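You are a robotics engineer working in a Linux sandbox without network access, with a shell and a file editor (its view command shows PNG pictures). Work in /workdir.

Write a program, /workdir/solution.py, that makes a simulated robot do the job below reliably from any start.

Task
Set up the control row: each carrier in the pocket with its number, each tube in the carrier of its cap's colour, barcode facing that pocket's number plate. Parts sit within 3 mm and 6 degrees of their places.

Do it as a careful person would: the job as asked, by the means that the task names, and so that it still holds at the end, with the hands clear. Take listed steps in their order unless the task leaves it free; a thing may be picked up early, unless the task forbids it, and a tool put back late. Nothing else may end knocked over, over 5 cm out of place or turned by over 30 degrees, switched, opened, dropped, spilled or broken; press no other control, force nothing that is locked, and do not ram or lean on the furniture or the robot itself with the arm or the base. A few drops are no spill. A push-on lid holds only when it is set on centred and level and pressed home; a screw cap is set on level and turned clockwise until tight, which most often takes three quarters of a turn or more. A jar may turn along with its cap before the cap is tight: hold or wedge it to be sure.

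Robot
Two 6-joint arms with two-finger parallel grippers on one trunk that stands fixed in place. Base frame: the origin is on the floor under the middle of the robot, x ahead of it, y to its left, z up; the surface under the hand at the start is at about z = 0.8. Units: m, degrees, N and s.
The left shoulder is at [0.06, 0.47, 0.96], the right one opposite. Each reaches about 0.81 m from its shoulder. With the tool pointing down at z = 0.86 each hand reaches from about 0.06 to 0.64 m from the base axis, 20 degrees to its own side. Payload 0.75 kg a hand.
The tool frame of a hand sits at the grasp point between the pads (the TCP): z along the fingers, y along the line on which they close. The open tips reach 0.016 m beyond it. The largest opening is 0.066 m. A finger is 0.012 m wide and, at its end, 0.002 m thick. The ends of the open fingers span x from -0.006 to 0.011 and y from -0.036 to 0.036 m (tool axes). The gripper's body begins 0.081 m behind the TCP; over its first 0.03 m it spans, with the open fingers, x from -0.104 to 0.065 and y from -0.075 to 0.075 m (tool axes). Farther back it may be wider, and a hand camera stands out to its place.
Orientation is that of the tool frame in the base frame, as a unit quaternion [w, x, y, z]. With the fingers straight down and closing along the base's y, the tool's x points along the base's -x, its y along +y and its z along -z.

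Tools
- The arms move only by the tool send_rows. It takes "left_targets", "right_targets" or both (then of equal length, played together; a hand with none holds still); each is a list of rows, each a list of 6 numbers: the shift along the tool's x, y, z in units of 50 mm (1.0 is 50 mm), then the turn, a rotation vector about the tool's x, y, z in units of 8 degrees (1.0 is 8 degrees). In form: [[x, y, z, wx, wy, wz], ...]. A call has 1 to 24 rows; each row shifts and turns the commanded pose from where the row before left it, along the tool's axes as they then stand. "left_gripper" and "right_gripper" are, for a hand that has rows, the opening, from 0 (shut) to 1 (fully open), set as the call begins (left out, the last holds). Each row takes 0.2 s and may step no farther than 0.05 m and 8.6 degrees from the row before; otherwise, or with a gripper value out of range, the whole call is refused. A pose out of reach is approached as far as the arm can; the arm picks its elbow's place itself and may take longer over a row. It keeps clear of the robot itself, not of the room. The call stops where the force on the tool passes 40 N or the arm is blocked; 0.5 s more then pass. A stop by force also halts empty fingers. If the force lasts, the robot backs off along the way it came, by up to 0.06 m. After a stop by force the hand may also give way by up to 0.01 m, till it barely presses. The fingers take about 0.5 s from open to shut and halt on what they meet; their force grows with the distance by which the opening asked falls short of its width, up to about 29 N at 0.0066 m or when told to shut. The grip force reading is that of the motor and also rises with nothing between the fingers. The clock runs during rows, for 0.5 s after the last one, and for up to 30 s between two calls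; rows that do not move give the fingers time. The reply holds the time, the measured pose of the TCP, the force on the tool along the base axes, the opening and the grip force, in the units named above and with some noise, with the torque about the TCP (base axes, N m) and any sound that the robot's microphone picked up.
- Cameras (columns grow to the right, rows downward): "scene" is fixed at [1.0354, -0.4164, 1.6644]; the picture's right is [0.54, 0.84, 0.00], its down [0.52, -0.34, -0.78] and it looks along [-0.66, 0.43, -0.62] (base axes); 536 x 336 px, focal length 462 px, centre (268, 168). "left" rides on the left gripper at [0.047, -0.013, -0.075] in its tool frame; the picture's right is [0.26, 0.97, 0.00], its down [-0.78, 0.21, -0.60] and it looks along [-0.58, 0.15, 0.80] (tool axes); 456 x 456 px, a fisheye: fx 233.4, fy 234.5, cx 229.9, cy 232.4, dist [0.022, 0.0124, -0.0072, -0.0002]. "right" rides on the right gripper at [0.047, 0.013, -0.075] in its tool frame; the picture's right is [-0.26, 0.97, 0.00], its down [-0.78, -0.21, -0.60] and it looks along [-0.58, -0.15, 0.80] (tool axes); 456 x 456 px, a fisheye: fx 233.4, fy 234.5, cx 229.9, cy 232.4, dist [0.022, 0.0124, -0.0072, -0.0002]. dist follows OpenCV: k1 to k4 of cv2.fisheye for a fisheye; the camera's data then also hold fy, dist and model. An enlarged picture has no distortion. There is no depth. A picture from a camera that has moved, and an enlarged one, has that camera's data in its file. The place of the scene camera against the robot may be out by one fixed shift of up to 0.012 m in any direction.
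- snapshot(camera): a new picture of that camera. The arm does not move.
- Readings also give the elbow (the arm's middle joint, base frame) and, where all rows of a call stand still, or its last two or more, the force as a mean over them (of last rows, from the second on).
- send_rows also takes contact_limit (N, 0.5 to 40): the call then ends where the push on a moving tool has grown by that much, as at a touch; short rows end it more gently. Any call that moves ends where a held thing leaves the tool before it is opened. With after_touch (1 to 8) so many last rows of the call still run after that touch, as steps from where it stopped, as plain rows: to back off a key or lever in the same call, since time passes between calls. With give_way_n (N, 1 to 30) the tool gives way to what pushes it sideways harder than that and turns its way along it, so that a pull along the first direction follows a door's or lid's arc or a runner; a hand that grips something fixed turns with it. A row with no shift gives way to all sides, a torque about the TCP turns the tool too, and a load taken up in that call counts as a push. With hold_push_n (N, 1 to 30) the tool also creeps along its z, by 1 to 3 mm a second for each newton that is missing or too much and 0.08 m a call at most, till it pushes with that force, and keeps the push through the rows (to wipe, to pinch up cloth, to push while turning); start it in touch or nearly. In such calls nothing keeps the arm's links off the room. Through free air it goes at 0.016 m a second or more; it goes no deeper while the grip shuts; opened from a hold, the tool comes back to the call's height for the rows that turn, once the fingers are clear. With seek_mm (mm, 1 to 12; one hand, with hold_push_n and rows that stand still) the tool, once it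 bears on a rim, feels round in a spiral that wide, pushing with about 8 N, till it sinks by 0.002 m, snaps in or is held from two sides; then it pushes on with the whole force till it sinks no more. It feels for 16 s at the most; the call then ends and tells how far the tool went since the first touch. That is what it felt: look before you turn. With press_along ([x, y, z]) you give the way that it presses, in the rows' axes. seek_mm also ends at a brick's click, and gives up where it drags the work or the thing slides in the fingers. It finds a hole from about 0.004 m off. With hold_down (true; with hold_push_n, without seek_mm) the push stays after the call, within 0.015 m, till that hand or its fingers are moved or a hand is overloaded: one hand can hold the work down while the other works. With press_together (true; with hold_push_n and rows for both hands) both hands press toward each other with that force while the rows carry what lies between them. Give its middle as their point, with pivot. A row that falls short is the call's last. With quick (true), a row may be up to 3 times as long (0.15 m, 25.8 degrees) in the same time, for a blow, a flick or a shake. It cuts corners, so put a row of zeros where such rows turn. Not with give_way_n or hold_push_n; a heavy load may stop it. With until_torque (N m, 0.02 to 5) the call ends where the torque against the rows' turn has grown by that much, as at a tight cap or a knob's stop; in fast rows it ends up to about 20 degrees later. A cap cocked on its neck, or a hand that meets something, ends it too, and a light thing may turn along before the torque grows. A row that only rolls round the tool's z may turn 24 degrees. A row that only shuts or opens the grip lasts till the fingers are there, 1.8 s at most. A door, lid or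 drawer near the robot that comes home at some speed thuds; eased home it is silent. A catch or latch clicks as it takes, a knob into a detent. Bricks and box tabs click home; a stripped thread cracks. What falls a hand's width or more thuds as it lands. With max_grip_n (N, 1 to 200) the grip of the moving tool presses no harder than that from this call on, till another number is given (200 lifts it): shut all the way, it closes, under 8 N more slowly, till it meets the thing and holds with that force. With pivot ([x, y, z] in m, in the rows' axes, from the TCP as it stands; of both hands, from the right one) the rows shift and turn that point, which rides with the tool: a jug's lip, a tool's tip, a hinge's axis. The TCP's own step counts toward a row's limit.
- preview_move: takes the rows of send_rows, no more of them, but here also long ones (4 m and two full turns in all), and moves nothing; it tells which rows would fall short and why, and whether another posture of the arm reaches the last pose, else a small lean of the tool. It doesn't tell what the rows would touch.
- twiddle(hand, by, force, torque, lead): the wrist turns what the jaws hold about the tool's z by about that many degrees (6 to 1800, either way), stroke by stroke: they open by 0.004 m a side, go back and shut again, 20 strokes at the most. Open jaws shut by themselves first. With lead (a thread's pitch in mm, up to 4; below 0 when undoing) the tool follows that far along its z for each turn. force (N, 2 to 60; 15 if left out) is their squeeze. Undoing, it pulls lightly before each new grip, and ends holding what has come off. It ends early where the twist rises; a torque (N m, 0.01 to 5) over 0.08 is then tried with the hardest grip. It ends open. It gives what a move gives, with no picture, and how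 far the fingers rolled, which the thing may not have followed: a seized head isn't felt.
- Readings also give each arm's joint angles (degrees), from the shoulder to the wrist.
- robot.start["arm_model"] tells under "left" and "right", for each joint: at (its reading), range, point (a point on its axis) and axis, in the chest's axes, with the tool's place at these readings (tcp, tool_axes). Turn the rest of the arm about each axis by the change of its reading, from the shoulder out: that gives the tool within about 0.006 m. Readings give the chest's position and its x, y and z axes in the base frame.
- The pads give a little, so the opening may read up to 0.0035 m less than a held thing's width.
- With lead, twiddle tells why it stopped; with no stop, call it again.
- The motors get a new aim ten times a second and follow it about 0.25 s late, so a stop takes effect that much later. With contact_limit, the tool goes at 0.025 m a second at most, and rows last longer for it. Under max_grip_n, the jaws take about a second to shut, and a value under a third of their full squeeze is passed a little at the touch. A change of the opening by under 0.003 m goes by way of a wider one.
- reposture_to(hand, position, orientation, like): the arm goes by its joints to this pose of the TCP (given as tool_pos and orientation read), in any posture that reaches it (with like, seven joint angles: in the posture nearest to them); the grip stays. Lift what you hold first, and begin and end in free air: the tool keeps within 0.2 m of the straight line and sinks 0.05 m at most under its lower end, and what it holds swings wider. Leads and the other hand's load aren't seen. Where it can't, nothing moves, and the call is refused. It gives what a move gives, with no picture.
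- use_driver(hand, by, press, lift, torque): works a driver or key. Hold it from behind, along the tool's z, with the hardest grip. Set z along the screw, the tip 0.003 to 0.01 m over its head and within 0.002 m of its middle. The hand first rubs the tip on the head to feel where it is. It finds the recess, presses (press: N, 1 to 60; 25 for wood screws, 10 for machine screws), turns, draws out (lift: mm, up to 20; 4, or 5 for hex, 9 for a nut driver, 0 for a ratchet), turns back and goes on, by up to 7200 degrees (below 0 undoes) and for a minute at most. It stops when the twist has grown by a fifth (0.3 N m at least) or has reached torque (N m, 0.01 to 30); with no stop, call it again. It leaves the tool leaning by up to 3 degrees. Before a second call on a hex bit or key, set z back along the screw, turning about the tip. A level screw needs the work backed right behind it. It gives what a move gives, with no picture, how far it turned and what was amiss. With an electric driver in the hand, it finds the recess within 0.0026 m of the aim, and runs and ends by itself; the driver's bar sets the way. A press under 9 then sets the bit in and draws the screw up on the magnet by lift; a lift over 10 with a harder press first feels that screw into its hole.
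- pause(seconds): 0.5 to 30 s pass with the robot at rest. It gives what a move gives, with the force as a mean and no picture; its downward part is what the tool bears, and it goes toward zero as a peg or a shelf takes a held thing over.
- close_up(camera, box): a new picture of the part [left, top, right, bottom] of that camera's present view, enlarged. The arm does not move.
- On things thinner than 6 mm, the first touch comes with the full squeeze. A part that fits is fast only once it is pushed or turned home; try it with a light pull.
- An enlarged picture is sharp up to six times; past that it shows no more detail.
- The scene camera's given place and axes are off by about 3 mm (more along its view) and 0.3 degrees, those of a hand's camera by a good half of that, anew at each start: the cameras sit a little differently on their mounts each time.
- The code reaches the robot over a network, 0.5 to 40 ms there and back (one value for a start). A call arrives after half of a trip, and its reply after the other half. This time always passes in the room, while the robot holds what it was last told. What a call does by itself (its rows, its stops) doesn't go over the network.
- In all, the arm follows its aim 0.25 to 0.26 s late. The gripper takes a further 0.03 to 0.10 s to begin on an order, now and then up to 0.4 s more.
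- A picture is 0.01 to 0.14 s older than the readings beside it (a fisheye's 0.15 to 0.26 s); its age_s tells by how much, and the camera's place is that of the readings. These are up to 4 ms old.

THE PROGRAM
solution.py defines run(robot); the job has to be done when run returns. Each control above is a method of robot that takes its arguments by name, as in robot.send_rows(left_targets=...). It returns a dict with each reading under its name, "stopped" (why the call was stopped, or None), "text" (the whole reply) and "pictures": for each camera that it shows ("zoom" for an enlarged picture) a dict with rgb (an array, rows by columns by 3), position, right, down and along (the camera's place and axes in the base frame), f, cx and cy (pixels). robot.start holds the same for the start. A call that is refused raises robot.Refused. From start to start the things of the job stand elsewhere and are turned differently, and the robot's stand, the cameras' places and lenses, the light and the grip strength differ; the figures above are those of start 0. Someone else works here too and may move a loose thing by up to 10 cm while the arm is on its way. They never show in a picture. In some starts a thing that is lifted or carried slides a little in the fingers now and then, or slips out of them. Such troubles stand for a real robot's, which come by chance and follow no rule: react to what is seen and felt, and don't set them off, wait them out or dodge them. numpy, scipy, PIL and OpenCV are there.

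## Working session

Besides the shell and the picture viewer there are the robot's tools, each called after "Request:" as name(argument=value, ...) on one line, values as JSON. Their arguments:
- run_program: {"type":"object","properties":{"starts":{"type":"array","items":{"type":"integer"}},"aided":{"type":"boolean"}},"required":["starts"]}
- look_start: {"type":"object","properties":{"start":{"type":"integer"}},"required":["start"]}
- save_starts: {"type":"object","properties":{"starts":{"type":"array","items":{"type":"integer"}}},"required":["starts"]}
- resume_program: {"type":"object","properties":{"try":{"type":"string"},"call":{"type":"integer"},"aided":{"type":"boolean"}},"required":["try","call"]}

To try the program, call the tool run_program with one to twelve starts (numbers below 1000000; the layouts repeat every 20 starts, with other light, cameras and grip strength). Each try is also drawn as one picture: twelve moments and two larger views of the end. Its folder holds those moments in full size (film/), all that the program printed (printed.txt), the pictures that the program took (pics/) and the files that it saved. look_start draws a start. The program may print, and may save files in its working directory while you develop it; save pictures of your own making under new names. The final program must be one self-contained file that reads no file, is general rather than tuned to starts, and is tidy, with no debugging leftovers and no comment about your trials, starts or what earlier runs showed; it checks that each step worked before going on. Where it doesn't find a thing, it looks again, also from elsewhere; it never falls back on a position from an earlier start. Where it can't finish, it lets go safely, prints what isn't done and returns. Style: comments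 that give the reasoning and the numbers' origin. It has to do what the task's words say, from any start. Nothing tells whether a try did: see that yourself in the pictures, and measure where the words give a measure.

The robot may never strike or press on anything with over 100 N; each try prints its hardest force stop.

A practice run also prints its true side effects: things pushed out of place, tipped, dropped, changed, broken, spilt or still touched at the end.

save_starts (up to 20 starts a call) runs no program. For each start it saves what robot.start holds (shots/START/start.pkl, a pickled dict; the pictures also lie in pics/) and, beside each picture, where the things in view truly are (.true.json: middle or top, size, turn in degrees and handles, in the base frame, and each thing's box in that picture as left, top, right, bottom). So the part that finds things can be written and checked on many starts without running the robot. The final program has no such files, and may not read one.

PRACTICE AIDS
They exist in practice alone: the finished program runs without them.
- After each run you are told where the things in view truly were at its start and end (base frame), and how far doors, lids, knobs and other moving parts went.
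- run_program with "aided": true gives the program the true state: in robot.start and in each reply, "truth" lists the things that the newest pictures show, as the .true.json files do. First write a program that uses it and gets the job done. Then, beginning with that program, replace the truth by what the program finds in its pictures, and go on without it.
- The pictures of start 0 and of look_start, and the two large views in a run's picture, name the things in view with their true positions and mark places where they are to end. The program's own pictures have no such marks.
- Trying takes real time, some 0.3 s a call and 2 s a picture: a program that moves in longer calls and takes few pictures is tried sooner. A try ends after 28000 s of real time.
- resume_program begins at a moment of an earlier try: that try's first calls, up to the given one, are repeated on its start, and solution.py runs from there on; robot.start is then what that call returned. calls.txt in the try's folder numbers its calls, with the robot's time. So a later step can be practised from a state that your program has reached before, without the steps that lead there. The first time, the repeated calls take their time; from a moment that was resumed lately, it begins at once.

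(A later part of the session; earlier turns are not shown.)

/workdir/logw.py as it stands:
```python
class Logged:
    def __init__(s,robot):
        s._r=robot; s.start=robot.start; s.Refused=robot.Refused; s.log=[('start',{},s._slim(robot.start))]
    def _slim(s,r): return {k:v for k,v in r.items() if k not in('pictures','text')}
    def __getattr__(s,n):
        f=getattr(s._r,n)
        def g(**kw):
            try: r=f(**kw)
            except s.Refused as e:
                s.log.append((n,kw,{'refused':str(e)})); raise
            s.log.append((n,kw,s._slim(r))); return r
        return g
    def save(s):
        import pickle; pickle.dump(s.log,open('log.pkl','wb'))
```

```bash
cd /workdir; ls; wc -l src/*; cat build.py; cat n.sh
```

```text
build.py
bundle.py
devtail.py
dv.py
dv2.py
ed.py
lib0.py
logw.py
mont.py
moves.py
n.sh
p1.py
p2.py
p3.py
p4.py
p5.py
p6.py
pics
runs
shots
solution.py
src
src_ctx2
src_ctx3
start0
survey.py
t_h1.py
t_plan.py
t_strain.py
t_views.py
t_z.py
t_z2.py
t_z3.py
t_z4.py
t_z5.py
t_z6.py
t_z7.py
v
  130 src/a_head.py
  272 src/b_model.py
  227 src/c_view.py
  144 src/d_find.py
   31 src/d_label.py
  270 src/e_arm.py
  199 src/f_station.py
  157 src/g_plan.py
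  331 src/h_job.py
 1761 total
"""python3 build.py [final | probe.py]"""
import sys,glob,re
arg=sys.argv[1] if len(sys.argv)>1 else ''
t=''.join(open(f).read() for f in sorted(glob.glob('/workdir/src/[a-y]_*.py')))
if arg=='final':
    t=''.join(l for l in t.splitlines(True) if not l.rstrip().endswith('#D')).rstrip()+'\n'
else:
    t+='\n'+open('/workdir/logw.py').read()+open('/workdir/devtail.py').read()
    if arg: t+='\n'+open(arg).read()
open('/workdir/solution.py','w').write(t); compile(t,'s','exec'); print(len(t.splitlines()),'lines')
#!/bin/bash
# n.sh RUN [grep pattern] [from call] [to call]
d=$(ls -d /workdir/runs/*$1* | tail -1); cat $d/printed.txt | tail -15
grep -E "${2:-.}" $d/notes.txt | awk -v a=${3:-0} -v b=${4:-99999} '$1>=a && $1<=b' | sed 's/  */ /g; s/\[ /[/g' | cut -c1-${W:-190}
```

```bash
cd /workdir; cat src/a_head.py src/b_model.py
```

```text
"""Set up the control row: carriers into their pockets, tubes into their carriers, barcodes to the plates.

The arms' readings are off by millimetres and degrees, and the pockets leave half a millimetre. So the
program fits models of the parts to the edges in its pictures, learns each arm's errors from these
fits, and looks again before and after everything that it does.

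Lengths are in mm, angles in degrees and poses are 4x4 matrices. Unless a name says otherwise, they are
given in the row's frame: on the table under pocket 3, x from the number plates to the pockets, z up.
"""
import itertools

import cv2
import numpy as np
from scipy.linalg import block_diag
from scipy.spatial import ConvexHull
from scipy.spatial.transform import Rotation

UP = np.array([0.0, 0.0, 1.0])
TABLE = 800.0           # the table's height in the base frame, as the task gives it


class Trouble(Exception):
    """A step did not work out; the hand is to be made safe and the step thought over."""


# ---------------------------------------------------------------- small geometry

def unit(v):
    return v / (np.linalg.norm(v, axis=-1, keepdims=True) + 1e-12)


def turn(vector):
    """Rotation matrix of a rotation vector in degrees."""
    return Rotation.from_rotvec(np.radians(vector)).as_matrix()


def turn_of(matrix):
    return np.degrees(Rotation.from_matrix(matrix).as_rotvec())


def pose(rotation=np.eye(3), position=(0, 0, 0)):
    result = np.eye(4)
    result[:3, :3], result[:3, 3] = rotation, position
    return result


def given_pose(axes, position_m):
    """A pose from the robot's rounded axes and its position in metres."""
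    return pose(Rotation.from_matrix(np.array(axes, float).T).as_matrix(), 1000 * np.asarray(position_m, float))


def apply(frame, points):
    return np.asarray(points, float) @ frame[:3, :3].T + frame[:3, 3]


def motion(step, centre):
    """The rigid motion that turns by step[3:] about centre and then shifts by step[:3]."""
    rotation = turn(step[3:])
    return pose(rotation, centre - rotation @ centre + step[:3])


def lever(offset):
    """Matrix that turns a small shift and turn at one point into those at a point offset from it."""
    result = np.eye(6)
    result[:3, 3:] = np.radians(np.cross(np.eye(3), offset)).T
    return result


def gap(start, end):
    """Shift and turn that lead from one pose to another."""
    return np.r_[end[:3, 3] - start[:3, 3], turn_of(end[:3, :3] @ start[:3, :3].T)]


def moved(frame, step):
    return motion(np.asarray(step, float), frame[:3, 3]) @ frame


def raised(frame, height):
    return moved(frame, [0, 0, height, 0, 0, 0])


def wrap(angle):
    return (angle + 180.0) % 360.0 - 180.0


def bearing(vector):
    return np.degrees(np.arctan2(vector[1], vector[0]))


def outward(angles):
    """Level unit vectors with these bearings."""
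    angles = np.radians(angles)
    return np.stack([np.cos(angles), np.sin(angles), 0 * angles], -1)


def angle_between(first, second):
    return np.degrees(np.arccos(np.clip((unit(first) * unit(second)).sum(-1), -1, 1)))


def righting(axis):
    """The least rotation that makes this axis upright."""
    return turn(unit(np.cross(axis, UP)) * angle_between(axis, UP))


def tool_axes(heading, tilt):
    """Fingers down, leaning by tilt towards heading; the jaws' line stays level."""
    return turn([0, 0, heading]) @ turn([0, 180 - tilt, 0])


def heading_of(tool):
    return wrap(bearing(tool[:3, 1]) - 90)


def way_lengths(poses):
    """The distance along a list of poses; a degree counts as 4 mm."""
    shifts = np.linalg.norm(np.diff(poses[:, :3, 3], axis=0), axis=1)
    turns = np.linalg.norm(turn_of(poses[1:, :3, :3] @ poses[:-1, :3, :3].transpose(0, 2, 1)), axis=1)
    return np.r_[0, np.cumsum(np.maximum(shifts, 4 * turns) + 1e-9)]


def paced(poses, pace):
    """The same way in steps of pace mm at the most, eased in and out."""
    lengths = way_lengths(poses)
    count = int(1.3 * lengths[-1] / pace) + 1
    shares = np.arange(1, count + 1) / count
    shares -= 0.3 * np.sin(2 * np.pi * shares) / (2 * np.pi)
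    places = np.interp(shares * lengths[-1], lengths, np.arange(len(poses)))
    return [moved(poses[k], (place - k) * gap(poses[k], poses[k + 1]))
            for place, k in zip(places, np.minimum(places.astype(int), len(poses) - 2))]


# ---------------------------------------------------------------- the parts, measured in close-ups

COLOURS = ("red", "yellow", "green", "blue", "grey")      # numbers 1 to 5, on bands and plates alike

# Colour mixes in which a feature is brighter than what surrounds it, even under violet light.
MIXES = {"red": (1, -.6, -.4), "yellow": (.5, .5, -1), "green": (-.6, 1, -.4), "blue": (-1, .6, .4),
         "grey": (-.3, -.5, -.2), "dark": (-.4, -.3, -.3), "white": (.15, .7, .15), "hole": (0, -.7, -.3),
         "any": (.3, .5, .2)}
MIX_NAMES = list(MIXES)
HUES = {"red": 8, "yellow": -80, "green": -147, "blue": 125}      # angles of (log red/green, log blue/green)

POCKETS = dict(zip(COLOURS, [(12, 116), (3, 58), (0, 0), (3, -58), (12, -116)]))
CUPS = (-66, -22, 22, 66)       # along the rack
PLATE_X = -44.0         # a number plate's middle, from its pocket's
POCKET_FLOOR = 4.3      # heights over the table
POCKET_RIM = 14.0
RACK_FLOOR = 5.0
# What stands fixed round the row, as from and to x, from and to y, and height: the table, the row's plate, the
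# conveyor and the frame's side rail; then the frame's post, which is too tall to pass over. The robot's own deck
# is given in the base frame.
FURNITURE = [(-900, 900, -900, 900, 0), (-62, 45, -150, 150, 4.6), (64, 600, -900, 0, 110), (85, 600, 0, 125, 110),
             (205, 600, 170, 205, 160)]
POST = (76, 106, 233, 266, 900)
FRONT_EDGE = -225.0
DECK = (-300, 178, -620, 620, 832)
WORK_AREA = [(-250, 75), (-420, 300)]       # the table between its front edge and the conveyor


class Part:
    """A round part; its frame stands at the middle of its foot with z along its axis.

    rims:   circles that show as edges: radius, height, the normals of the two faces that meet there
            (0 outward, 90 up), whether it is an outline or a painted edge, the colour mix, and the way
            (again 0 outward, 90 up) in which that mix falls.
    walls:  cylinder walls whose two outlines show: radius, from and to height, colour mix.
    solids: hollow cylinders that hide what is behind them: inner and outer radius, from and to height.
    """
    rims = walls = solids = ()
    GRIP_HEIGHT = WIDTH = HEIGHT = 0.0      # the width is that at the top

    def __init__(self, colour, frame):
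        self.colour, self.frame = colour, frame
        self.count = self.support = 0       # how many of its edges the last picture should show, and the share found
        self.seat = None                    # the pocket, cup or carrier that it stands in

    @property
    def foot(self):
        return self.frame[:3, 3]

    @property
    def axis(self):
        return self.frame[:3, 2]

    @property
    def lean(self):
        return angle_between(self.axis, UP)

    @property
    def fallen(self):
        return self.lean > 9        # a seat lets a tube lean by half as much

    @property
    def floor(self):
        """Where the foot of a part rests that is seated in this one."""
        return self.foot + self.FLOOR * UP

    @property
    def top(self):
        return max(pillar[3] for pillar in self.pillars())

    @property
    def grip_point(self):
        return self.foot + self.GRIP_HEIGHT * self.axis

    @property
    def shows(self):
        return self.count >= 18 and self.support > 0.5

    def __str__(self):
        return f"{self.colour or 'unread'} {type(self).__name__.lower()}"

    def skin(self):
        """Points all over the part, in its own frame."""
        return np.vstack([outward(np.arange(0, 360, 45)) * radius + UP * height for _, radius, low, high in self.solids
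                          for height in np.linspace(low, high, int((high - low) / 15) + 2)])

    def pillars(self):
        """Upright cylinders that cover the part, each as x, y, radius and top."""
        slant = np.sin(np.radians(self.lean))
        return [(*(self.foot + height * self.axis)[:2], radius, self.foot[2] + height * self.axis[2] + radius * slant)
                for _, radius, low, high in self.solids for height in np.linspace(high, low, int((high - low) * slant / 8) + 1)]

    def edges(self, eye):
        """Rows of point, tangent, falling direction and mix for the edges that face the eye."""
        eye = apply(np.linalg.inv(self.frame), eye)
        rows = self.local_edges(eye)
        rotation = self.frame[:3, :3].T
        return np.c_[apply(self.frame, rows[:, :3]), rows[:, 3:6] @ rotation, rows[:, 6:9] @ rotation, rows[:, 9]]

    def local_edges(self, eye):
        rows = []
        for radius, height, first, second, outline, mix, falls in self.rims:
            out = outward(np.linspace(0, 360, int(radius * 1.2 + 16), endpoint=False))
            points = out * radius + UP * height
            sight = unit(eye - points)
            one, two, fall = (out * np.cos(a) + UP * np.sin(a) for a in np.radians([first, second, falls]))
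            one, two = (one * sight).sum(1), (two * sight).sum(1)
            shows = one * two < 0 if outline else np.minimum(one, two) > 0.15
            rows.append(edge_rows(points, np.cross(UP, out), fall, mix)[shows])
        distance = np.hypot(*eye[:2])
        for radius, low, high, mix in self.walls:
            if distance > 0.25 * abs(eye[2] - high) + radius:
                for side in (-1, 1):
                    out = outward(bearing(eye) + side * np.degrees(np.arccos(radius / distance)))
                    heights = np.linspace(low, high, int((high - low) / 2.5) + 2)
                    rows.append(edge_rows(out * radius + UP * heights[:, None], UP, out, mix))
        return np.vstack(rows)


def edge_rows(points, tangent, fall, mix):
    ones = np.ones((len(points), 1))
    return np.c_[points, ones * tangent, ones * fall, ones * MIX_NAMES.index(mix)]


class Pocket(Part):
    """A black ring with a chamfered bore, and its number plate."""
    FLOOR, RIM = POCKET_FLOOR, POCKET_RIM
    WIDTH, HEIGHT = 52.0, RIM
    rims = [(25.9, POCKET_RIM, 0, 90, True, "dark", 0), (25.9, POCKET_FLOOR, 0, 90, False, "dark", 0),
            (19.55, POCKET_FLOOR, 180, 90, False, "dark", 180), (20.8, POCKET_RIM, 150, 90, True, "dark", 180),
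            (19.55, 11.4, 150, 180, True, "dark", 180)]
    solids = [(19.5, 26, 0, 10), (21.5, 26, 10, 14.3)]

    def local_edges(self, eye):
        corners = np.array([[PLATE_X + 13.85 * x, 21.85 * y, 4.6] for x, y in ((1, 1), (-1, 1), (-1, -1), (1, -1), (1, 1))])
        shares = np.array([.07, .17, .27, .73, .83, .93])[:, None]      # the digit nearly touches the middle
        rows = [super().local_edges(eye)]
        for start, end in zip(corners, corners[1:]):
            along = unit(end - start)
            rows.append(edge_rows(start + (end - start) * shares, along, np.cross(along, UP), self.colour))
        return np.vstack(rows)


class Cup(Part):
    """One of the rack's steel cups. Its edges are too faint to fit, but it hides things and is in the way."""
    FLOOR, RIM = RACK_FLOOR, 30.6
    WIDTH, HEIGHT = 24.8, RIM
    solids = [(7.9, 12.4, 0, RIM), (0, 26, 0, FLOOR)]        # with its share of the rack's base

    def __init__(self, place):
        super().__init__("rack", pose(position=(*place[:2], 0)))


class Carrier(Part):
    """A white body with a wider foot, a coloured band and a bore. Its colour is None till the band is read."""
    GRIP_HEIGHT, WIDTH, HEIGHT = 35.0, 32.6, 46.0
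    FLOOR, RIM = 18.0, 46.0
    BEST_TILT = 12.0
    solids = [(8.7, 16.3, 16, 46), (0, 19, 0, 16)]

    @property
    def rims(self):
        top = [(16.27, 45.4, 0, 90, True, "white", 0), (8.85, 45.7, 90, 90, False, "hole", 0)]
        band = [(16.27, 42.7, 0, 0, False, self.colour, 90), (16.27, 28.15, 0, 0, False, self.colour, -90)]
        return top + band if self.colour else top

    @property
    def walls(self):
        return [(16.27, 30, 41, self.colour)] if self.colour in COLOURS[:4] else []


class Tube(Part):
    """A glass tube with a coloured cap and an amber liquid. Its frame's x points through its label's middle."""
    GRIP_HEIGHT, WIDTH, HEIGHT = 73.0, 16.5, 80.0
    BEST_TILT = 26.0
    RADIUS, LIQUID = 6.5, 5.5
    LOW, HIGH = 30.8, 62.8      # the label's ends; its other measures are angles from its middle
    SIDES, BARS, TEXT = (-72.0, 72.0), (-51.8, 25.9), (33.0, 58.0)
    solids = [(0, 8.25, 65, 77), (0, 7.4, 77, 79), (0, RADIUS, 30, 65), (0, 5.9, RADIUS, 30), (0, 3, 0, RADIUS)]

    def __init__(self, colour, frame, read=False):
        super().__init__(colour, frame)
        self.read = read        # whether the frame's x is measured, and not just a guess

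    @property
    def swivel(self):
        """The turn that makes the barcode face the number plate."""
        return wrap(180 - bearing(self.frame[:3, 0]))

    @property
    def rims(self):
        return [(7.4, 79.7, 30, 90, True, self.colour, 45), (8.17, 64.9, 0, -90, True, self.colour, -45)]

    @property
    def walls(self):
        return [(8.25, 66.5, 77.5, self.colour), (self.LIQUID, 7, 29, "yellow")]

    def local_edges(self, eye):
        """With the liquid's round bottom and, once its place is known, the label's lower end."""
        centre = self.RADIUS * UP
        sight = unit(eye - centre)
        down = turn(sight * np.linspace(105, 255, 13)[:, None]) @ unit(UP - sight * sight[2])
        angles = np.linspace(-65, 65, 20)
        out = outward(angles[(abs(wrap(angles - bearing(eye))) < 55) & self.read])
        return np.vstack([super().local_edges(eye),
                          edge_rows(centre + self.LIQUID * down, np.cross(sight, down), down, "yellow"),
                          edge_rows(out * self.RADIUS + UP * self.LOW, np.cross(UP, out), UP, "yellow")])


class Label(Tube):
    """A tube with the sides of its label and of the bars on it, which only a close-up shows."""

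    def local_edges(self, eye):
        rows = [super().local_edges(eye)]
        heights = np.linspace(self.LOW + 3.5, self.HIGH - 2.5, 30)[:, None]
        for angles, mix, every in ((self.BARS, "dark", 1), (self.SIDES, "any", 3)):
            for angle, side in zip(angles, (-1, 1)):
                if abs(wrap(angle - bearing(eye))) < 62:      # farther round, the label is seen too flatly
                    out = outward(angle)
                    rows.append(edge_rows(out * self.RADIUS + UP * heights[::every], UP, side * np.cross(UP, out), mix))
        return np.vstack(rows)


# ---------------------------------------------------------------- the hand, measured in pictures of it

FULL_OPENING = 66.0
GRIP = np.array([2.5, 0.0, 8.0])        # the middle of the pads, in the tool frame

# One finger's hull in the tool frame, as sections: z, from and to x, and from and to y beyond the half opening.
FINGER = [(15.5, -2.4, 7.5, 0, 2.4), (-32, -19.5, 17, 4.7, 23), (-45, -24, 32, 6, 26), (-58, -24, 31, 7, 27),
          (-80, -20, 20, 8, 27)]


def finger_corners(opening, side):
    return np.array([[x, side * (opening / 2 + y), z] for z, x0, x1, y0, y1 in FINGER for x in (x0, x1) for y in (y0, y1)])


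def box_points(low, high, pitch=12.0):
    sides = [np.linspace(a, b, int((b - a) / pitch) + 2) for a, b in zip(low, high)]
    points = np.array(list(itertools.product(*sides)))
    return points[((points == low) | (points == high)).any(1)]


def hand_points(opening, camera):
    """Points on the fingers, their rail, the camera, the bracket across from it and the wrist, in the tool frame."""
    points = [box_points((-32, -76, -100), (32, 76, -81)), box_points(camera - 18, camera + 18),
              box_points((-106, -30, -125), (-32, 30, -92), 16.0), box_points((-36, -36, -200), (36, 36, -100), 40.0)]
    for side in (-1, 1):
        sections = finger_corners(opening, side).reshape(-1, 4, 3)
        points += [np.linspace(a, b, 9 if k == 0 else 3).reshape(-1, 3) for k, (a, b) in enumerate(zip(sections, sections[1:]))]
    return np.vstack(points)


class Fingers(Part):
    """The outlines of the fingers' last 36 mm as the hand's camera sees them; the frame is the tool's."""

    def __init__(self, frame, opening):
        super().__init__(None, frame)
        self.opening = opening

    def local_edges(self, eye):
        rows = []
        for side in (-1, 1):
            tip, root = finger_corners(self.opening, side).reshape(-1, 4, 3)[:2]
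            for corner, fall in ((0, [-1, 0, 0]), (3, [0, side, 0])):
                along = root[corner] - tip[corner]
                rows.append(edge_rows(tip[corner] + np.linspace(0.04, 0.75, 14)[:, None] * along, unit(along), fall, "dark"))
            rows.append(edge_rows(tip[0] + np.linspace(0.2, 0.8, 6)[:, None] * (tip[2] - tip[0]), [1, 0, 0], UP, "dark"))
        return np.vstack(rows)
```

```bash
cd /workdir; cat src/c_view.py src/d_find.py src/d_label.py
```

```text
# ---------------------------------------------------------------- pictures

FIXED = np.eye(6) * 1e-8        # the doubt of a camera that is not to move in a fit


class View:
    """A picture with its camera. For a hand's camera, tool is the TCP's pose, which moves with it."""

    def __init__(self, picture, tool=None, opening=0.0):
        self.rgb = np.asarray(picture["rgb"], np.float32)
        self.frame = given_pose([picture["right"], picture["down"], picture["along"]], picture["position"])
        self.focal = np.array([picture["f"], picture.get("fy", picture["f"])])
        self.centre = np.array([picture["cx"], picture["cy"]])
        self.dist = picture["dist"] if picture.get("model") == "fisheye" else None
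        self.size = np.array(self.rgb.shape[1::-1])
        self.tool, self.opening = tool, opening

    @property
    def eye(self):
        return self.frame[:3, 3]

    @property
    def anchor(self):
        """The pose that the camera's errors are counted at."""
        return self.frame if self.tool is None else self.tool

    def shift(self, change):
        self.frame = change @ self.frame
        if self.tool is not None:
            self.tool = change @ self.tool

    def project(self, points):
        local = (points - self.eye) @ self.frame[:3, :3]
        if self.dist is None:
            return self.centre + self.focal * local[..., :2] / np.maximum(local[..., 2:], 1.0)
        radius = np.hypot(local[..., :1], local[..., 1:2]) + 1e-9
        angle = np.arctan2(radius, local[..., 2:])
        bend = np.polyval([*self.dist[::-1], 1], np.minimum(angle, 1.5) ** 2)
        return self.centre + self.focal * local[..., :2] * angle * bend / radius

    def inside(self, pixels, margin=3):
        result = ((pixels >= margin) & (pixels <= self.size - 1 - margin)).all(-1)
        if self.dist is not None:           # the fisheye's corners are black beyond 64 degrees
            result &= np.linalg.norm((pixels - self.centre) / self.focal, axis=-1) < 1.13
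        return result

    def enlarged(self, robot, camera, points):
        """A close-up of these points from the same place, or None if too few of them are in the picture."""
        pixels = self.project(points)
        pixels = pixels[self.inside(pixels)]
        if len(pixels) < len(points) / 2:
            return None
        middle = (pixels.min(0) + pixels.max(0)) / 2
        half = np.maximum(np.ptp(pixels, axis=0) / 2, self.size / 12)       # it is sharp up to six times
        box = np.r_[np.maximum(middle - half, 0), np.minimum(middle + half, self.size)]
        view = View(robot.close_up(camera=camera, box=box.tolist())["pictures"]["zoom"], self.tool, self.opening)
        view.frame = self.frame
        return view

    def sample(self, pixels, image=None):
        flat = np.asarray(pixels, np.float32).reshape(-1, 2)
        padded = np.resize(flat, (len(flat) // 256 + 1, 256, 2))      # remap wants a picture's shape
        values = cv2.remap(self.rgb if image is None else image, padded, None, cv2.INTER_LINEAR,
                           borderMode=cv2.BORDER_REPLICATE)
        return values.reshape(-1, *values.shape[2:])[:len(flat)].reshape(pixels.shape[:-1] + values.shape[2:])

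    def hidden(self, points, parts, owners=None, margin=1.0):
        """Which points lie behind a part or a finger. A part hides its own points with a negative margin."""
        result = np.zeros(len(points), bool)
        for index, part in enumerate(parts):
            start, end = (apply(np.linalg.inv(part.frame), p) for p in (points, self.eye))
            ray = end - start
            grow = margin if owners is None else np.where(owners == index, -0.6, margin)
            rise = np.where(abs(ray[:, 2]) < 1e-6, 1e-6, ray[:, 2])
            nearest = -(start[:, :2] * ray[:, :2]).sum(1) / ((ray[:, :2] ** 2).sum(1) + 1e-9)
            for inner, outer, low, high in part.solids:
                a, b = np.sort(np.clip([(low - grow - start[:, 2]) / rise, (high + grow - start[:, 2]) / rise], 0, 1), 0)
                reach = np.linalg.norm(start[:, :2] + ray[:, :2] * np.array([a, b, np.clip(nearest, a, b)])[..., None], axis=2)
                result |= (b > a) & (reach[2] < outer + grow) & (reach[:2].max(0) > inner - grow)
        if self.tool is not None:
            start, end = (apply(np.linalg.inv(self.tool), p) for p in (points, self.eye))
            for side in (-1, 1):
                planes = ConvexHull(finger_corners(self.opening, side)).equations
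                depth = start @ planes[:, :3].T + planes[:, 3] - 1.5        # the camera's mount is known to 1.5 mm
                rate = (end - start) @ planes[:, :3].T
                meets = -depth / np.where(abs(rate) < 1e-9, 1e-9, rate)
                enter = np.where(rate < 0, meets, 0).max(1, initial=0)
                result |= enter < np.where(rate >= 0, meets, 1).min(1, initial=1)
        return result


class Outline:
    """The edges of some parts that a view should show."""

    def __init__(self, view, parts, others=()):
        rows = [part.edges(view.eye) for part in parts]
        owner = np.repeat(np.arange(len(parts)), [len(r) for r in rows])
        rows = np.vstack(rows)
        keep = view.inside(view.project(rows[:, :3]))
        keep[keep] = ~view.hidden(rows[keep, :3], [*parts, *others], owner[keep])
        rows, self.owner = rows[keep], owner[keep]
        self.view, self.points, self.mix = view, rows[:, :3], rows[:, 9].astype(int)
        self.pixels = view.project(self.points)
        along = view.project(self.points + 0.1 * rows[:, 3:6]) - self.pixels
        fall = view.project(self.points + 0.1 * rows[:, 6:9]) - self.pixels
        self.normal = unit(along[:, ::-1] * [1, -1])
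        self.normal *= np.sign((self.normal * fall).sum(1, keepdims=True))
        self.weights = np.array(list(MIXES.values()), np.float32)[self.mix]
        self.signless = self.mix == MIX_NAMES.index("any")

    def contrast(self, pixels, span, image=None):
        """How much each edge's mix falls across these pixels (leading axes are free)."""
        drop = self.view.sample(pixels - span * self.normal, image) - self.view.sample(pixels + span * self.normal, image)
        drop = (drop * self.weights).sum(-1)
        return np.where(self.signless, 0.6 * abs(drop), drop)

    def search(self, radius):
        """For each edge, how far along its normal the picture has it (pixels), and how strong it is there."""
        offsets = np.arange(-radius - 0.5, radius + 0.51, 0.5)
        drop = self.contrast(self.pixels + offsets[:, None, None] * self.normal, 0.9)
        peak = (drop[1:-1] >= drop[:-2]) & (drop[1:-1] > drop[2:])
        nearness = np.exp(-0.5 * (offsets[1:-1, None] / radius) ** 2)
        best = np.where(peak, drop[1:-1] * nearness, 0).argmax(0)
        each = np.arange(len(best))
        before, top, after = (drop[best + k, each] for k in range(3))
        fine = 0.25 * (before - after) / np.minimum(before - 2 * top + after, -1e-3)
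        return offsets[best + 1] + np.clip(fine, -0.5, 0.5), np.where(peak[best, each], top, 0)


def slack(sideways, up, lean, turn=0.01):
    """The covariance of a part's shift and turn, counted at its grip point."""
    return np.diag([sideways, sideways, up, lean, lean, turn]) ** 2


def rough_align(view, parts, doubt, others=()):
    """Move the camera within its doubt (a covariance) to where the parts' edges meet the most contrast."""
    outline = Outline(view, parts, others)
    if len(outline.points) < 20:
        return
    random = np.random.default_rng(0)
    centre, mean, cover = view.anchor[:3, 3], np.zeros(6), doubt
    for span in (6.0, 4.5, 3.5, 2.5, 2.0):
        image = cv2.GaussianBlur(view.rgb, (0, 0), span / 2.5)
        steps = random.multivariate_normal(mean, cover, 400)
        points = (outline.points - centre - steps[:, None, :3]) @ turn(steps[:, 3:]) + centre
        score = np.tanh(outline.contrast(view.project(points), span / 1.5, image) / 50).sum(1)
        best = steps[np.argsort(2 * (steps @ np.linalg.inv(doubt) * steps).sum(1) - score)[:30]]
        mean, cover = best.mean(0), 1.5 * np.cov(best.T) + 0.08 ** 2 * doubt
    view.shift(motion(mean, centre))


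def rough_place(view, part, doubt, others):
    """The same search for one part, before a known camera."""
    arm = lever(view.anchor[:3, 3] - part.grip_point)
    before = view.frame
    rough_align(view, [part], arm @ doubt @ arm.T, others)
    change = before @ np.linalg.inv(view.frame)
    view.shift(change)
    part.frame = change @ part.frame


def refine(view, parts, doubt, free, others=(), radii=(5, 3, 2, 1.5), prior=None):
    """Fit the camera and the free parts to the picture's edges, by robust least squares.

    doubt:  the covariance of the view's anchor about prior (about where it stands if left out).
    free:   for each part that may move, its slack.
    others: parts that only hide.
    Leaves in each part the share of its edges that were found; returns the anchor's new covariance.
    """
    movers = [part for part in parts if part in free]
    belief = block_diag(np.linalg.inv(doubt), *(np.linalg.inv(free[part]) for part in movers))
    total = np.zeros(len(belief))
    total[:6] = gap(view.anchor if prior is None else prior, view.anchor)
    normal_matrix = belief
    for part in parts:
        part.count = part.support = 0
    for radius in radii:
        outline = Outline(view, parts, others)
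        if len(outline.points) < 8:
            break
        offset, strength = outline.search(radius)
        points, centre = outline.points, view.anchor[:3, 3]
        slope = np.stack([((view.project(points + 0.05 * e) - outline.pixels) * outline.normal).sum(1) / 0.05
                          for e in np.eye(3)], 1)
        pivots = [part.grip_point for part in movers]
        blocks = [-np.c_[slope, np.radians(np.cross(points - centre, slope))]]
        for part, pivot in zip(movers, pivots):
            own = (outline.owner == parts.index(part))[:, None]
            blocks.append(np.c_[slope, np.radians(np.cross(points - pivot, slope))] * own)
        jacobian = np.hstack(blocks)
        trust = np.clip((strength - 5) / 25, 0, 1) / 0.6 ** 2         # a clear edge is good to 0.6 pixels
        step = np.zeros(len(belief))
        for scale in np.geomspace(radius, max(0.45, radius / 5), 5):
            weight = trust / (1 + ((offset - jacobian @ step) / scale) ** 2) ** 2
            normal_matrix = jacobian.T @ (jacobian * weight[:, None]) + belief
            step = np.linalg.solve(normal_matrix, jacobian.T @ (weight * offset) - belief @ total)
        total += step
        for k, (part, pivot) in enumerate(zip(movers, pivots), 1):
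            part.frame = motion(step[6 * k:6 * k + 6], pivot) @ part.frame
        view.shift(motion(step[:6], centre))
        found = (abs(offset - jacobian @ step) < 0.6 * radius) & (strength > 8)
        for index, part in enumerate(parts):
            own = outline.owner == index
            part.count, part.support = own.sum(), found[own].sum() / max(own.sum(), 1)
    return np.linalg.inv(normal_matrix)[:6, :6]


def refind(view, part, doubt, others):
    """Fit one part before a known camera: where it was and, unless it is plainly there, by ever wider searches.

    Tells whether it shows. If not, its frame stays as it was.
    """
    start, trials = part.frame, []
    for width in (0, 1, 2.5):
        part.frame = start
        if width:
            rough_place(view, part, width ** 2 * doubt, others)
        refine(view, [part], FIXED, {part: max(width, 1) ** 2 * doubt}, others)
        trials.append((part.count * (part.support - 0.4) - width, part.count, part.support, part.frame))
        if part.support > 0.9:
            break
    _, part.count, part.support, frame = max(trials, key=lambda trial: trial[0])
    part.frame = frame if part.shows else start
    return part.shows


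# ---------------------------------------------------------------- finding things

def plan_view(view, height, area, pitch):
    """The picture redrawn on a level plane as if from above, and that plane's points. Unseen ones are black."""
    xs, ys = np.meshgrid(np.arange(*area[0], pitch), np.arange(*area[1], pitch), indexing="ij")
    grid = np.dstack([xs, ys, np.full(xs.shape, height)])
    pixels = view.project(grid)
    return view.sample(pixels) * view.inside(pixels)[..., None], grid


def ring_mean(image, inner, outer, pitch, sector=None):
    """The mean over a ring round each point, or over one of the ring's eight sectors."""
    steps = np.arange(-int(outer / pitch), int(outer / pitch) + 1) * pitch
    x, y = np.meshgrid(steps, steps)
    kernel = (np.hypot(x, y) >= inner) & (np.hypot(x, y) <= outer)
    if sector is not None:
        kernel &= abs(wrap(bearing([x, y]) - 45 * sector)) <= 22.5
    return cv2.filter2D(image, -1, (kernel / kernel.sum()).astype(np.float32))


def tint(rgb, colour):
    """How much of that colour there is, whatever the brightness."""
    return (rgb @ np.float32(MIXES[colour])) / (rgb.max(-1) + 25)


def colour_name(ratios):
    """The colour of some pixels, given as ratios to white; None if it is not plain."""
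    red, green, blue = np.log(ratios).T
    hues = (red - green) + 1j * (blue - green)
    hue = hues[np.argsort(-abs(hues))[:len(hues) // 2]].mean()       # digits and blur only make it paler
    if abs(hue - 0.08j) < 0.28:         # the grey is a little blue
        return "grey"
    name = min(HUES, key=lambda colour: abs(wrap(np.angle(hue, deg=True) - HUES[colour])))
    return name if abs(hue) > 0.45 else None


def best_layout(marks, grid, yaws):
    """The level pose at which some marks, each a score map and a place in that pose, add up to the most."""
    pitch, best, layout = grid[1, 0, 0] - grid[0, 0, 0], -np.inf, None
    for yaw in yaws:
        shifts = [np.round(turn([0, 0, yaw])[:2, :2] @ place / pitch).astype(int) for _, place in marks]
        score = sum(np.roll(image, -shift, (0, 1)) for (image, _), shift in zip(marks, shifts))
        if score.max() > best:
            best, layout = score.max(), pose(turn([0, 0, yaw]), grid.reshape(-1, 3)[score.argmax()] * [1, 1, 0])
    return layout


def find_row(view, doubt, pockets):
    """Find the five black rings with their coloured plates.

    The view comes in the frame of the table under the robot, and is left in the row's frame. Returns
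    the change from the one to the other, or None if the row does not show.
    """
    pitch = 2.0
    rgb, grid = plan_view(view, 7.0, [(200, 800), (-400, 400)], pitch)
    light = np.log(rgb.mean(2) + 15)
    ring = np.clip(ring_mean(light, 0, 14, pitch) - ring_mean(light, 19, 26, pitch), 0, 0.7)
    marks = [(ring, POCKETS[colour]) for colour in COLOURS]
    marks += [(2.5 * np.clip(ring_mean(tint(rgb, colour), 0, 16, pitch), 0, 0.3), np.add(POCKETS[colour], [PLATE_X, 0]))
              for colour in COLOURS[:4]]
    change = np.linalg.inv(best_layout(marks, grid, range(-60, 61, 2)))      # the plates are on the robot's side
    view.shift(change)
    both, arm = np.kron(np.eye(2), change[:3, :3]), lever(view.anchor[:3, 3])
    doubt = both @ doubt @ both.T + arm @ np.diag([3, 3, 0, 0, 0, 1.5]) ** 2 @ arm.T      # the search's own steps
    before = view.frame
    rough_align(view, pockets, doubt)
    refine(view, pockets, doubt, {})
    note("row", np.array([p.support for p in pockets]))  #D
    if sum(pocket.support > 0.45 for pocket in pockets) < 3:
        return None
    return pose(turn(UP * gap(before, view.frame)[5])) @ change


def wall_colours(view, part, radius, heights, others):
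    """The picture's colours on the side of a part that faces the camera."""
    facing = bearing(apply(np.linalg.inv(part.frame), view.eye))
    points = apply(part.frame, radius * outward(facing + np.linspace(-60, 60, 25)) + heights[:, None, None] * UP).reshape(-1, 3)
    pixels = view.project(points)
    return view.sample(pixels)[view.inside(pixels) & ~view.hidden(points, [p for p in others if p is not part])]


def band_colour(view, carrier, others):
    """A carrier's colour, told against its own white; None where too little of the band shows."""
    sight = view.eye - carrier.foot - 35 * carrier.axis
    distance = np.linalg.norm(sight)
    slant = (np.linalg.norm(np.cross(sight, carrier.axis)) - 16.3) / distance
    band = wall_colours(view, carrier, 16.3, np.linspace(32, 39, 4), others)
    white = wall_colours(view, carrier, 16.3, np.linspace(18, 25, 4), others)
    if 15 * slant * view.focal[0] / distance < 4.5 or min(len(band), len(white)) < 50:      # the band's height in pixels
        return None
    return colour_name((band + 8) / (np.percentile(white, 70, axis=0) + 8))


def fits(view, part, others, least):
    """Slide a newly found part to where its edges are, and tell whether that share of them is there."""
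    refine(view, [part], FIXED, {part: slack(4, 0.01, 0.01)}, others=others, radii=(6, 3, 1.5))
    return part.count >= 24 and part.support >= least


def spot_carriers(view, known):
    """Carriers on the table, other than the known parts: from above each is a white ring round a dark hole."""
    pitch = 1.5
    rgb, grid = plan_view(view, 45.7, WORK_AREA, pitch)
    light = np.log(rgb[..., 1] + 15)
    sectors = np.sort([ring_mean(light, 10.5, 15, pitch, sector) for sector in range(8)], 0)
    score = sectors[2] - ring_mean(light, 0, 7, pitch)       # two sectors may be hidden
    tops = (score == cv2.dilate(score, np.ones((11, 11)))) & (score > 0.35)
    found = []
    for top in grid[tops][np.argsort(-score[tops])[:10]]:
        carrier = Carrier(None, pose(position=top * [1, 1, 0]))
        near = [part for part in [*known, *found] if np.hypot(*(part.foot - top)[:2]) < 22]
        if not near and fits(view, carrier, known, 0.76):       # clutter reaches 0.68
            carrier.colour = band_colour(view, carrier, known)
            found.append(carrier)
    return found


def spot_seated(view, kind, seat, others):
    """The carrier or tube that stands in a seat, if one shows."""
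    part, others = kind(None, pose(turn(180 * UP), seat.floor)), [seat, *others]
    part.seat = seat
    if kind is Carrier:
        part.colour = band_colour(view, part, others)
    else:
        cap = apply(part.frame, list(itertools.product((-3, 0, 3), (-3, 0, 3), (76, 78))))
        part.colour = colour_name(view.sample(view.project(cap)) + 8)
    plain = part.colour in (COLOURS if kind is Carrier else HUES)
    return part if plain and fits(view, part, others, 0.7) else None


def spot_rack(view, others):
    """The tubes in the rack, found as coloured caps in a line; none if fewer than three are plain."""
    pitch = 1.5
    rgb, grid = plan_view(view, RACK_FLOOR + 72.5, WORK_AREA, pitch)        # the caps' middles
    spots = [cv2.GaussianBlur(image, (0, 0), 4.5 / pitch) - np.maximum(ring_mean(image, 14, 20, pitch), 0)
             for image in (tint(rgb, colour) for colour in HUES)]
    caps = np.sqrt(np.clip(np.max(spots, 0), 0, 1))
    rack = best_layout([(caps, (0, y)) for y in CUPS], grid, range(-90, 90, 2))
    tubes = [tube for y in CUPS if (tube := spot_seated(view, Tube, Cup(apply(rack, [0, y, 0])), others))]
    for tube in tubes:
        tube.seat = Cup(tube.foot)
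    return tubes if len({tube.colour for tube in tubes}) == len(tubes) >= 3 else []



def find_print(view, tube, others):
    """Where the label's middle is, as an angle round the tube, and whether its print shows at all.

    Along the tube, the bars change the brightness by about 0.8 (as a logarithm) within 0.75 mm, the text by
    half of that, and paper, glass and liquid by nearly nothing. That pattern is slid round the tube.
    """
    offsets = np.arange(-64.0, 65.0, 2.0)
    angles = bearing(apply(np.linalg.inv(tube.frame), view.eye)) + offsets
    heights = np.arange(tube.LOW + 4, tube.HIGH - 4, 0.25)
    points = apply(tube.frame, tube.RADIUS * outward(angles) + heights[:, None, None] * UP).reshape(-1, 3)
    pixels = view.project(points)
    shows = (view.inside(pixels) & ~view.hidden(points, [tube, *others], np.zeros(len(points)))).reshape(len(heights), -1)
    light = np.log(view.sample(pixels)[:, :2].mean(1) + 10).reshape(len(heights), -1)
    pairs = shows[3:] & shows[:-3]
    stripes = (abs(light[3:] - light[:-3]) * pairs).sum(0) / np.maximum(pairs.sum(0), 1)
    weights = pairs.mean(0) * np.cos(np.radians(offsets))
    turns = angles[0] + np.arange(360.0)
    along = wrap(angles - turns[:, None])
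    pattern = sum(level * np.clip(np.minimum(along - low, high - along) / 5 + 0.5, 0, 1)
                  for level, (low, high) in ((1.0, tube.BARS), (0.5, tube.TEXT)))
    depth = np.clip((pattern * stripes) @ weights / (pattern ** 2 @ weights + 1e-9), 0.4, 1.0)      # blur lowers it
    misfit = (stripes - 0.04 - depth[:, None] * pattern) ** 2 @ weights
    blank = (stripes - 0.04) ** 2 @ weights
    # Above the liquid, the print also shows from behind. So it takes a fair view of the whole to tell.
    if weights.sum() < 28 or unit(view.eye - tube.foot - 45 * tube.axis) @ tube.axis > 0.96:
        return None, False
    if misfit.min() > min(0.45 * blank, blank - 0.4):
        return wrap(angles.mean() + 180), False
    return wrap(turns[misfit.argmin()]), True
```

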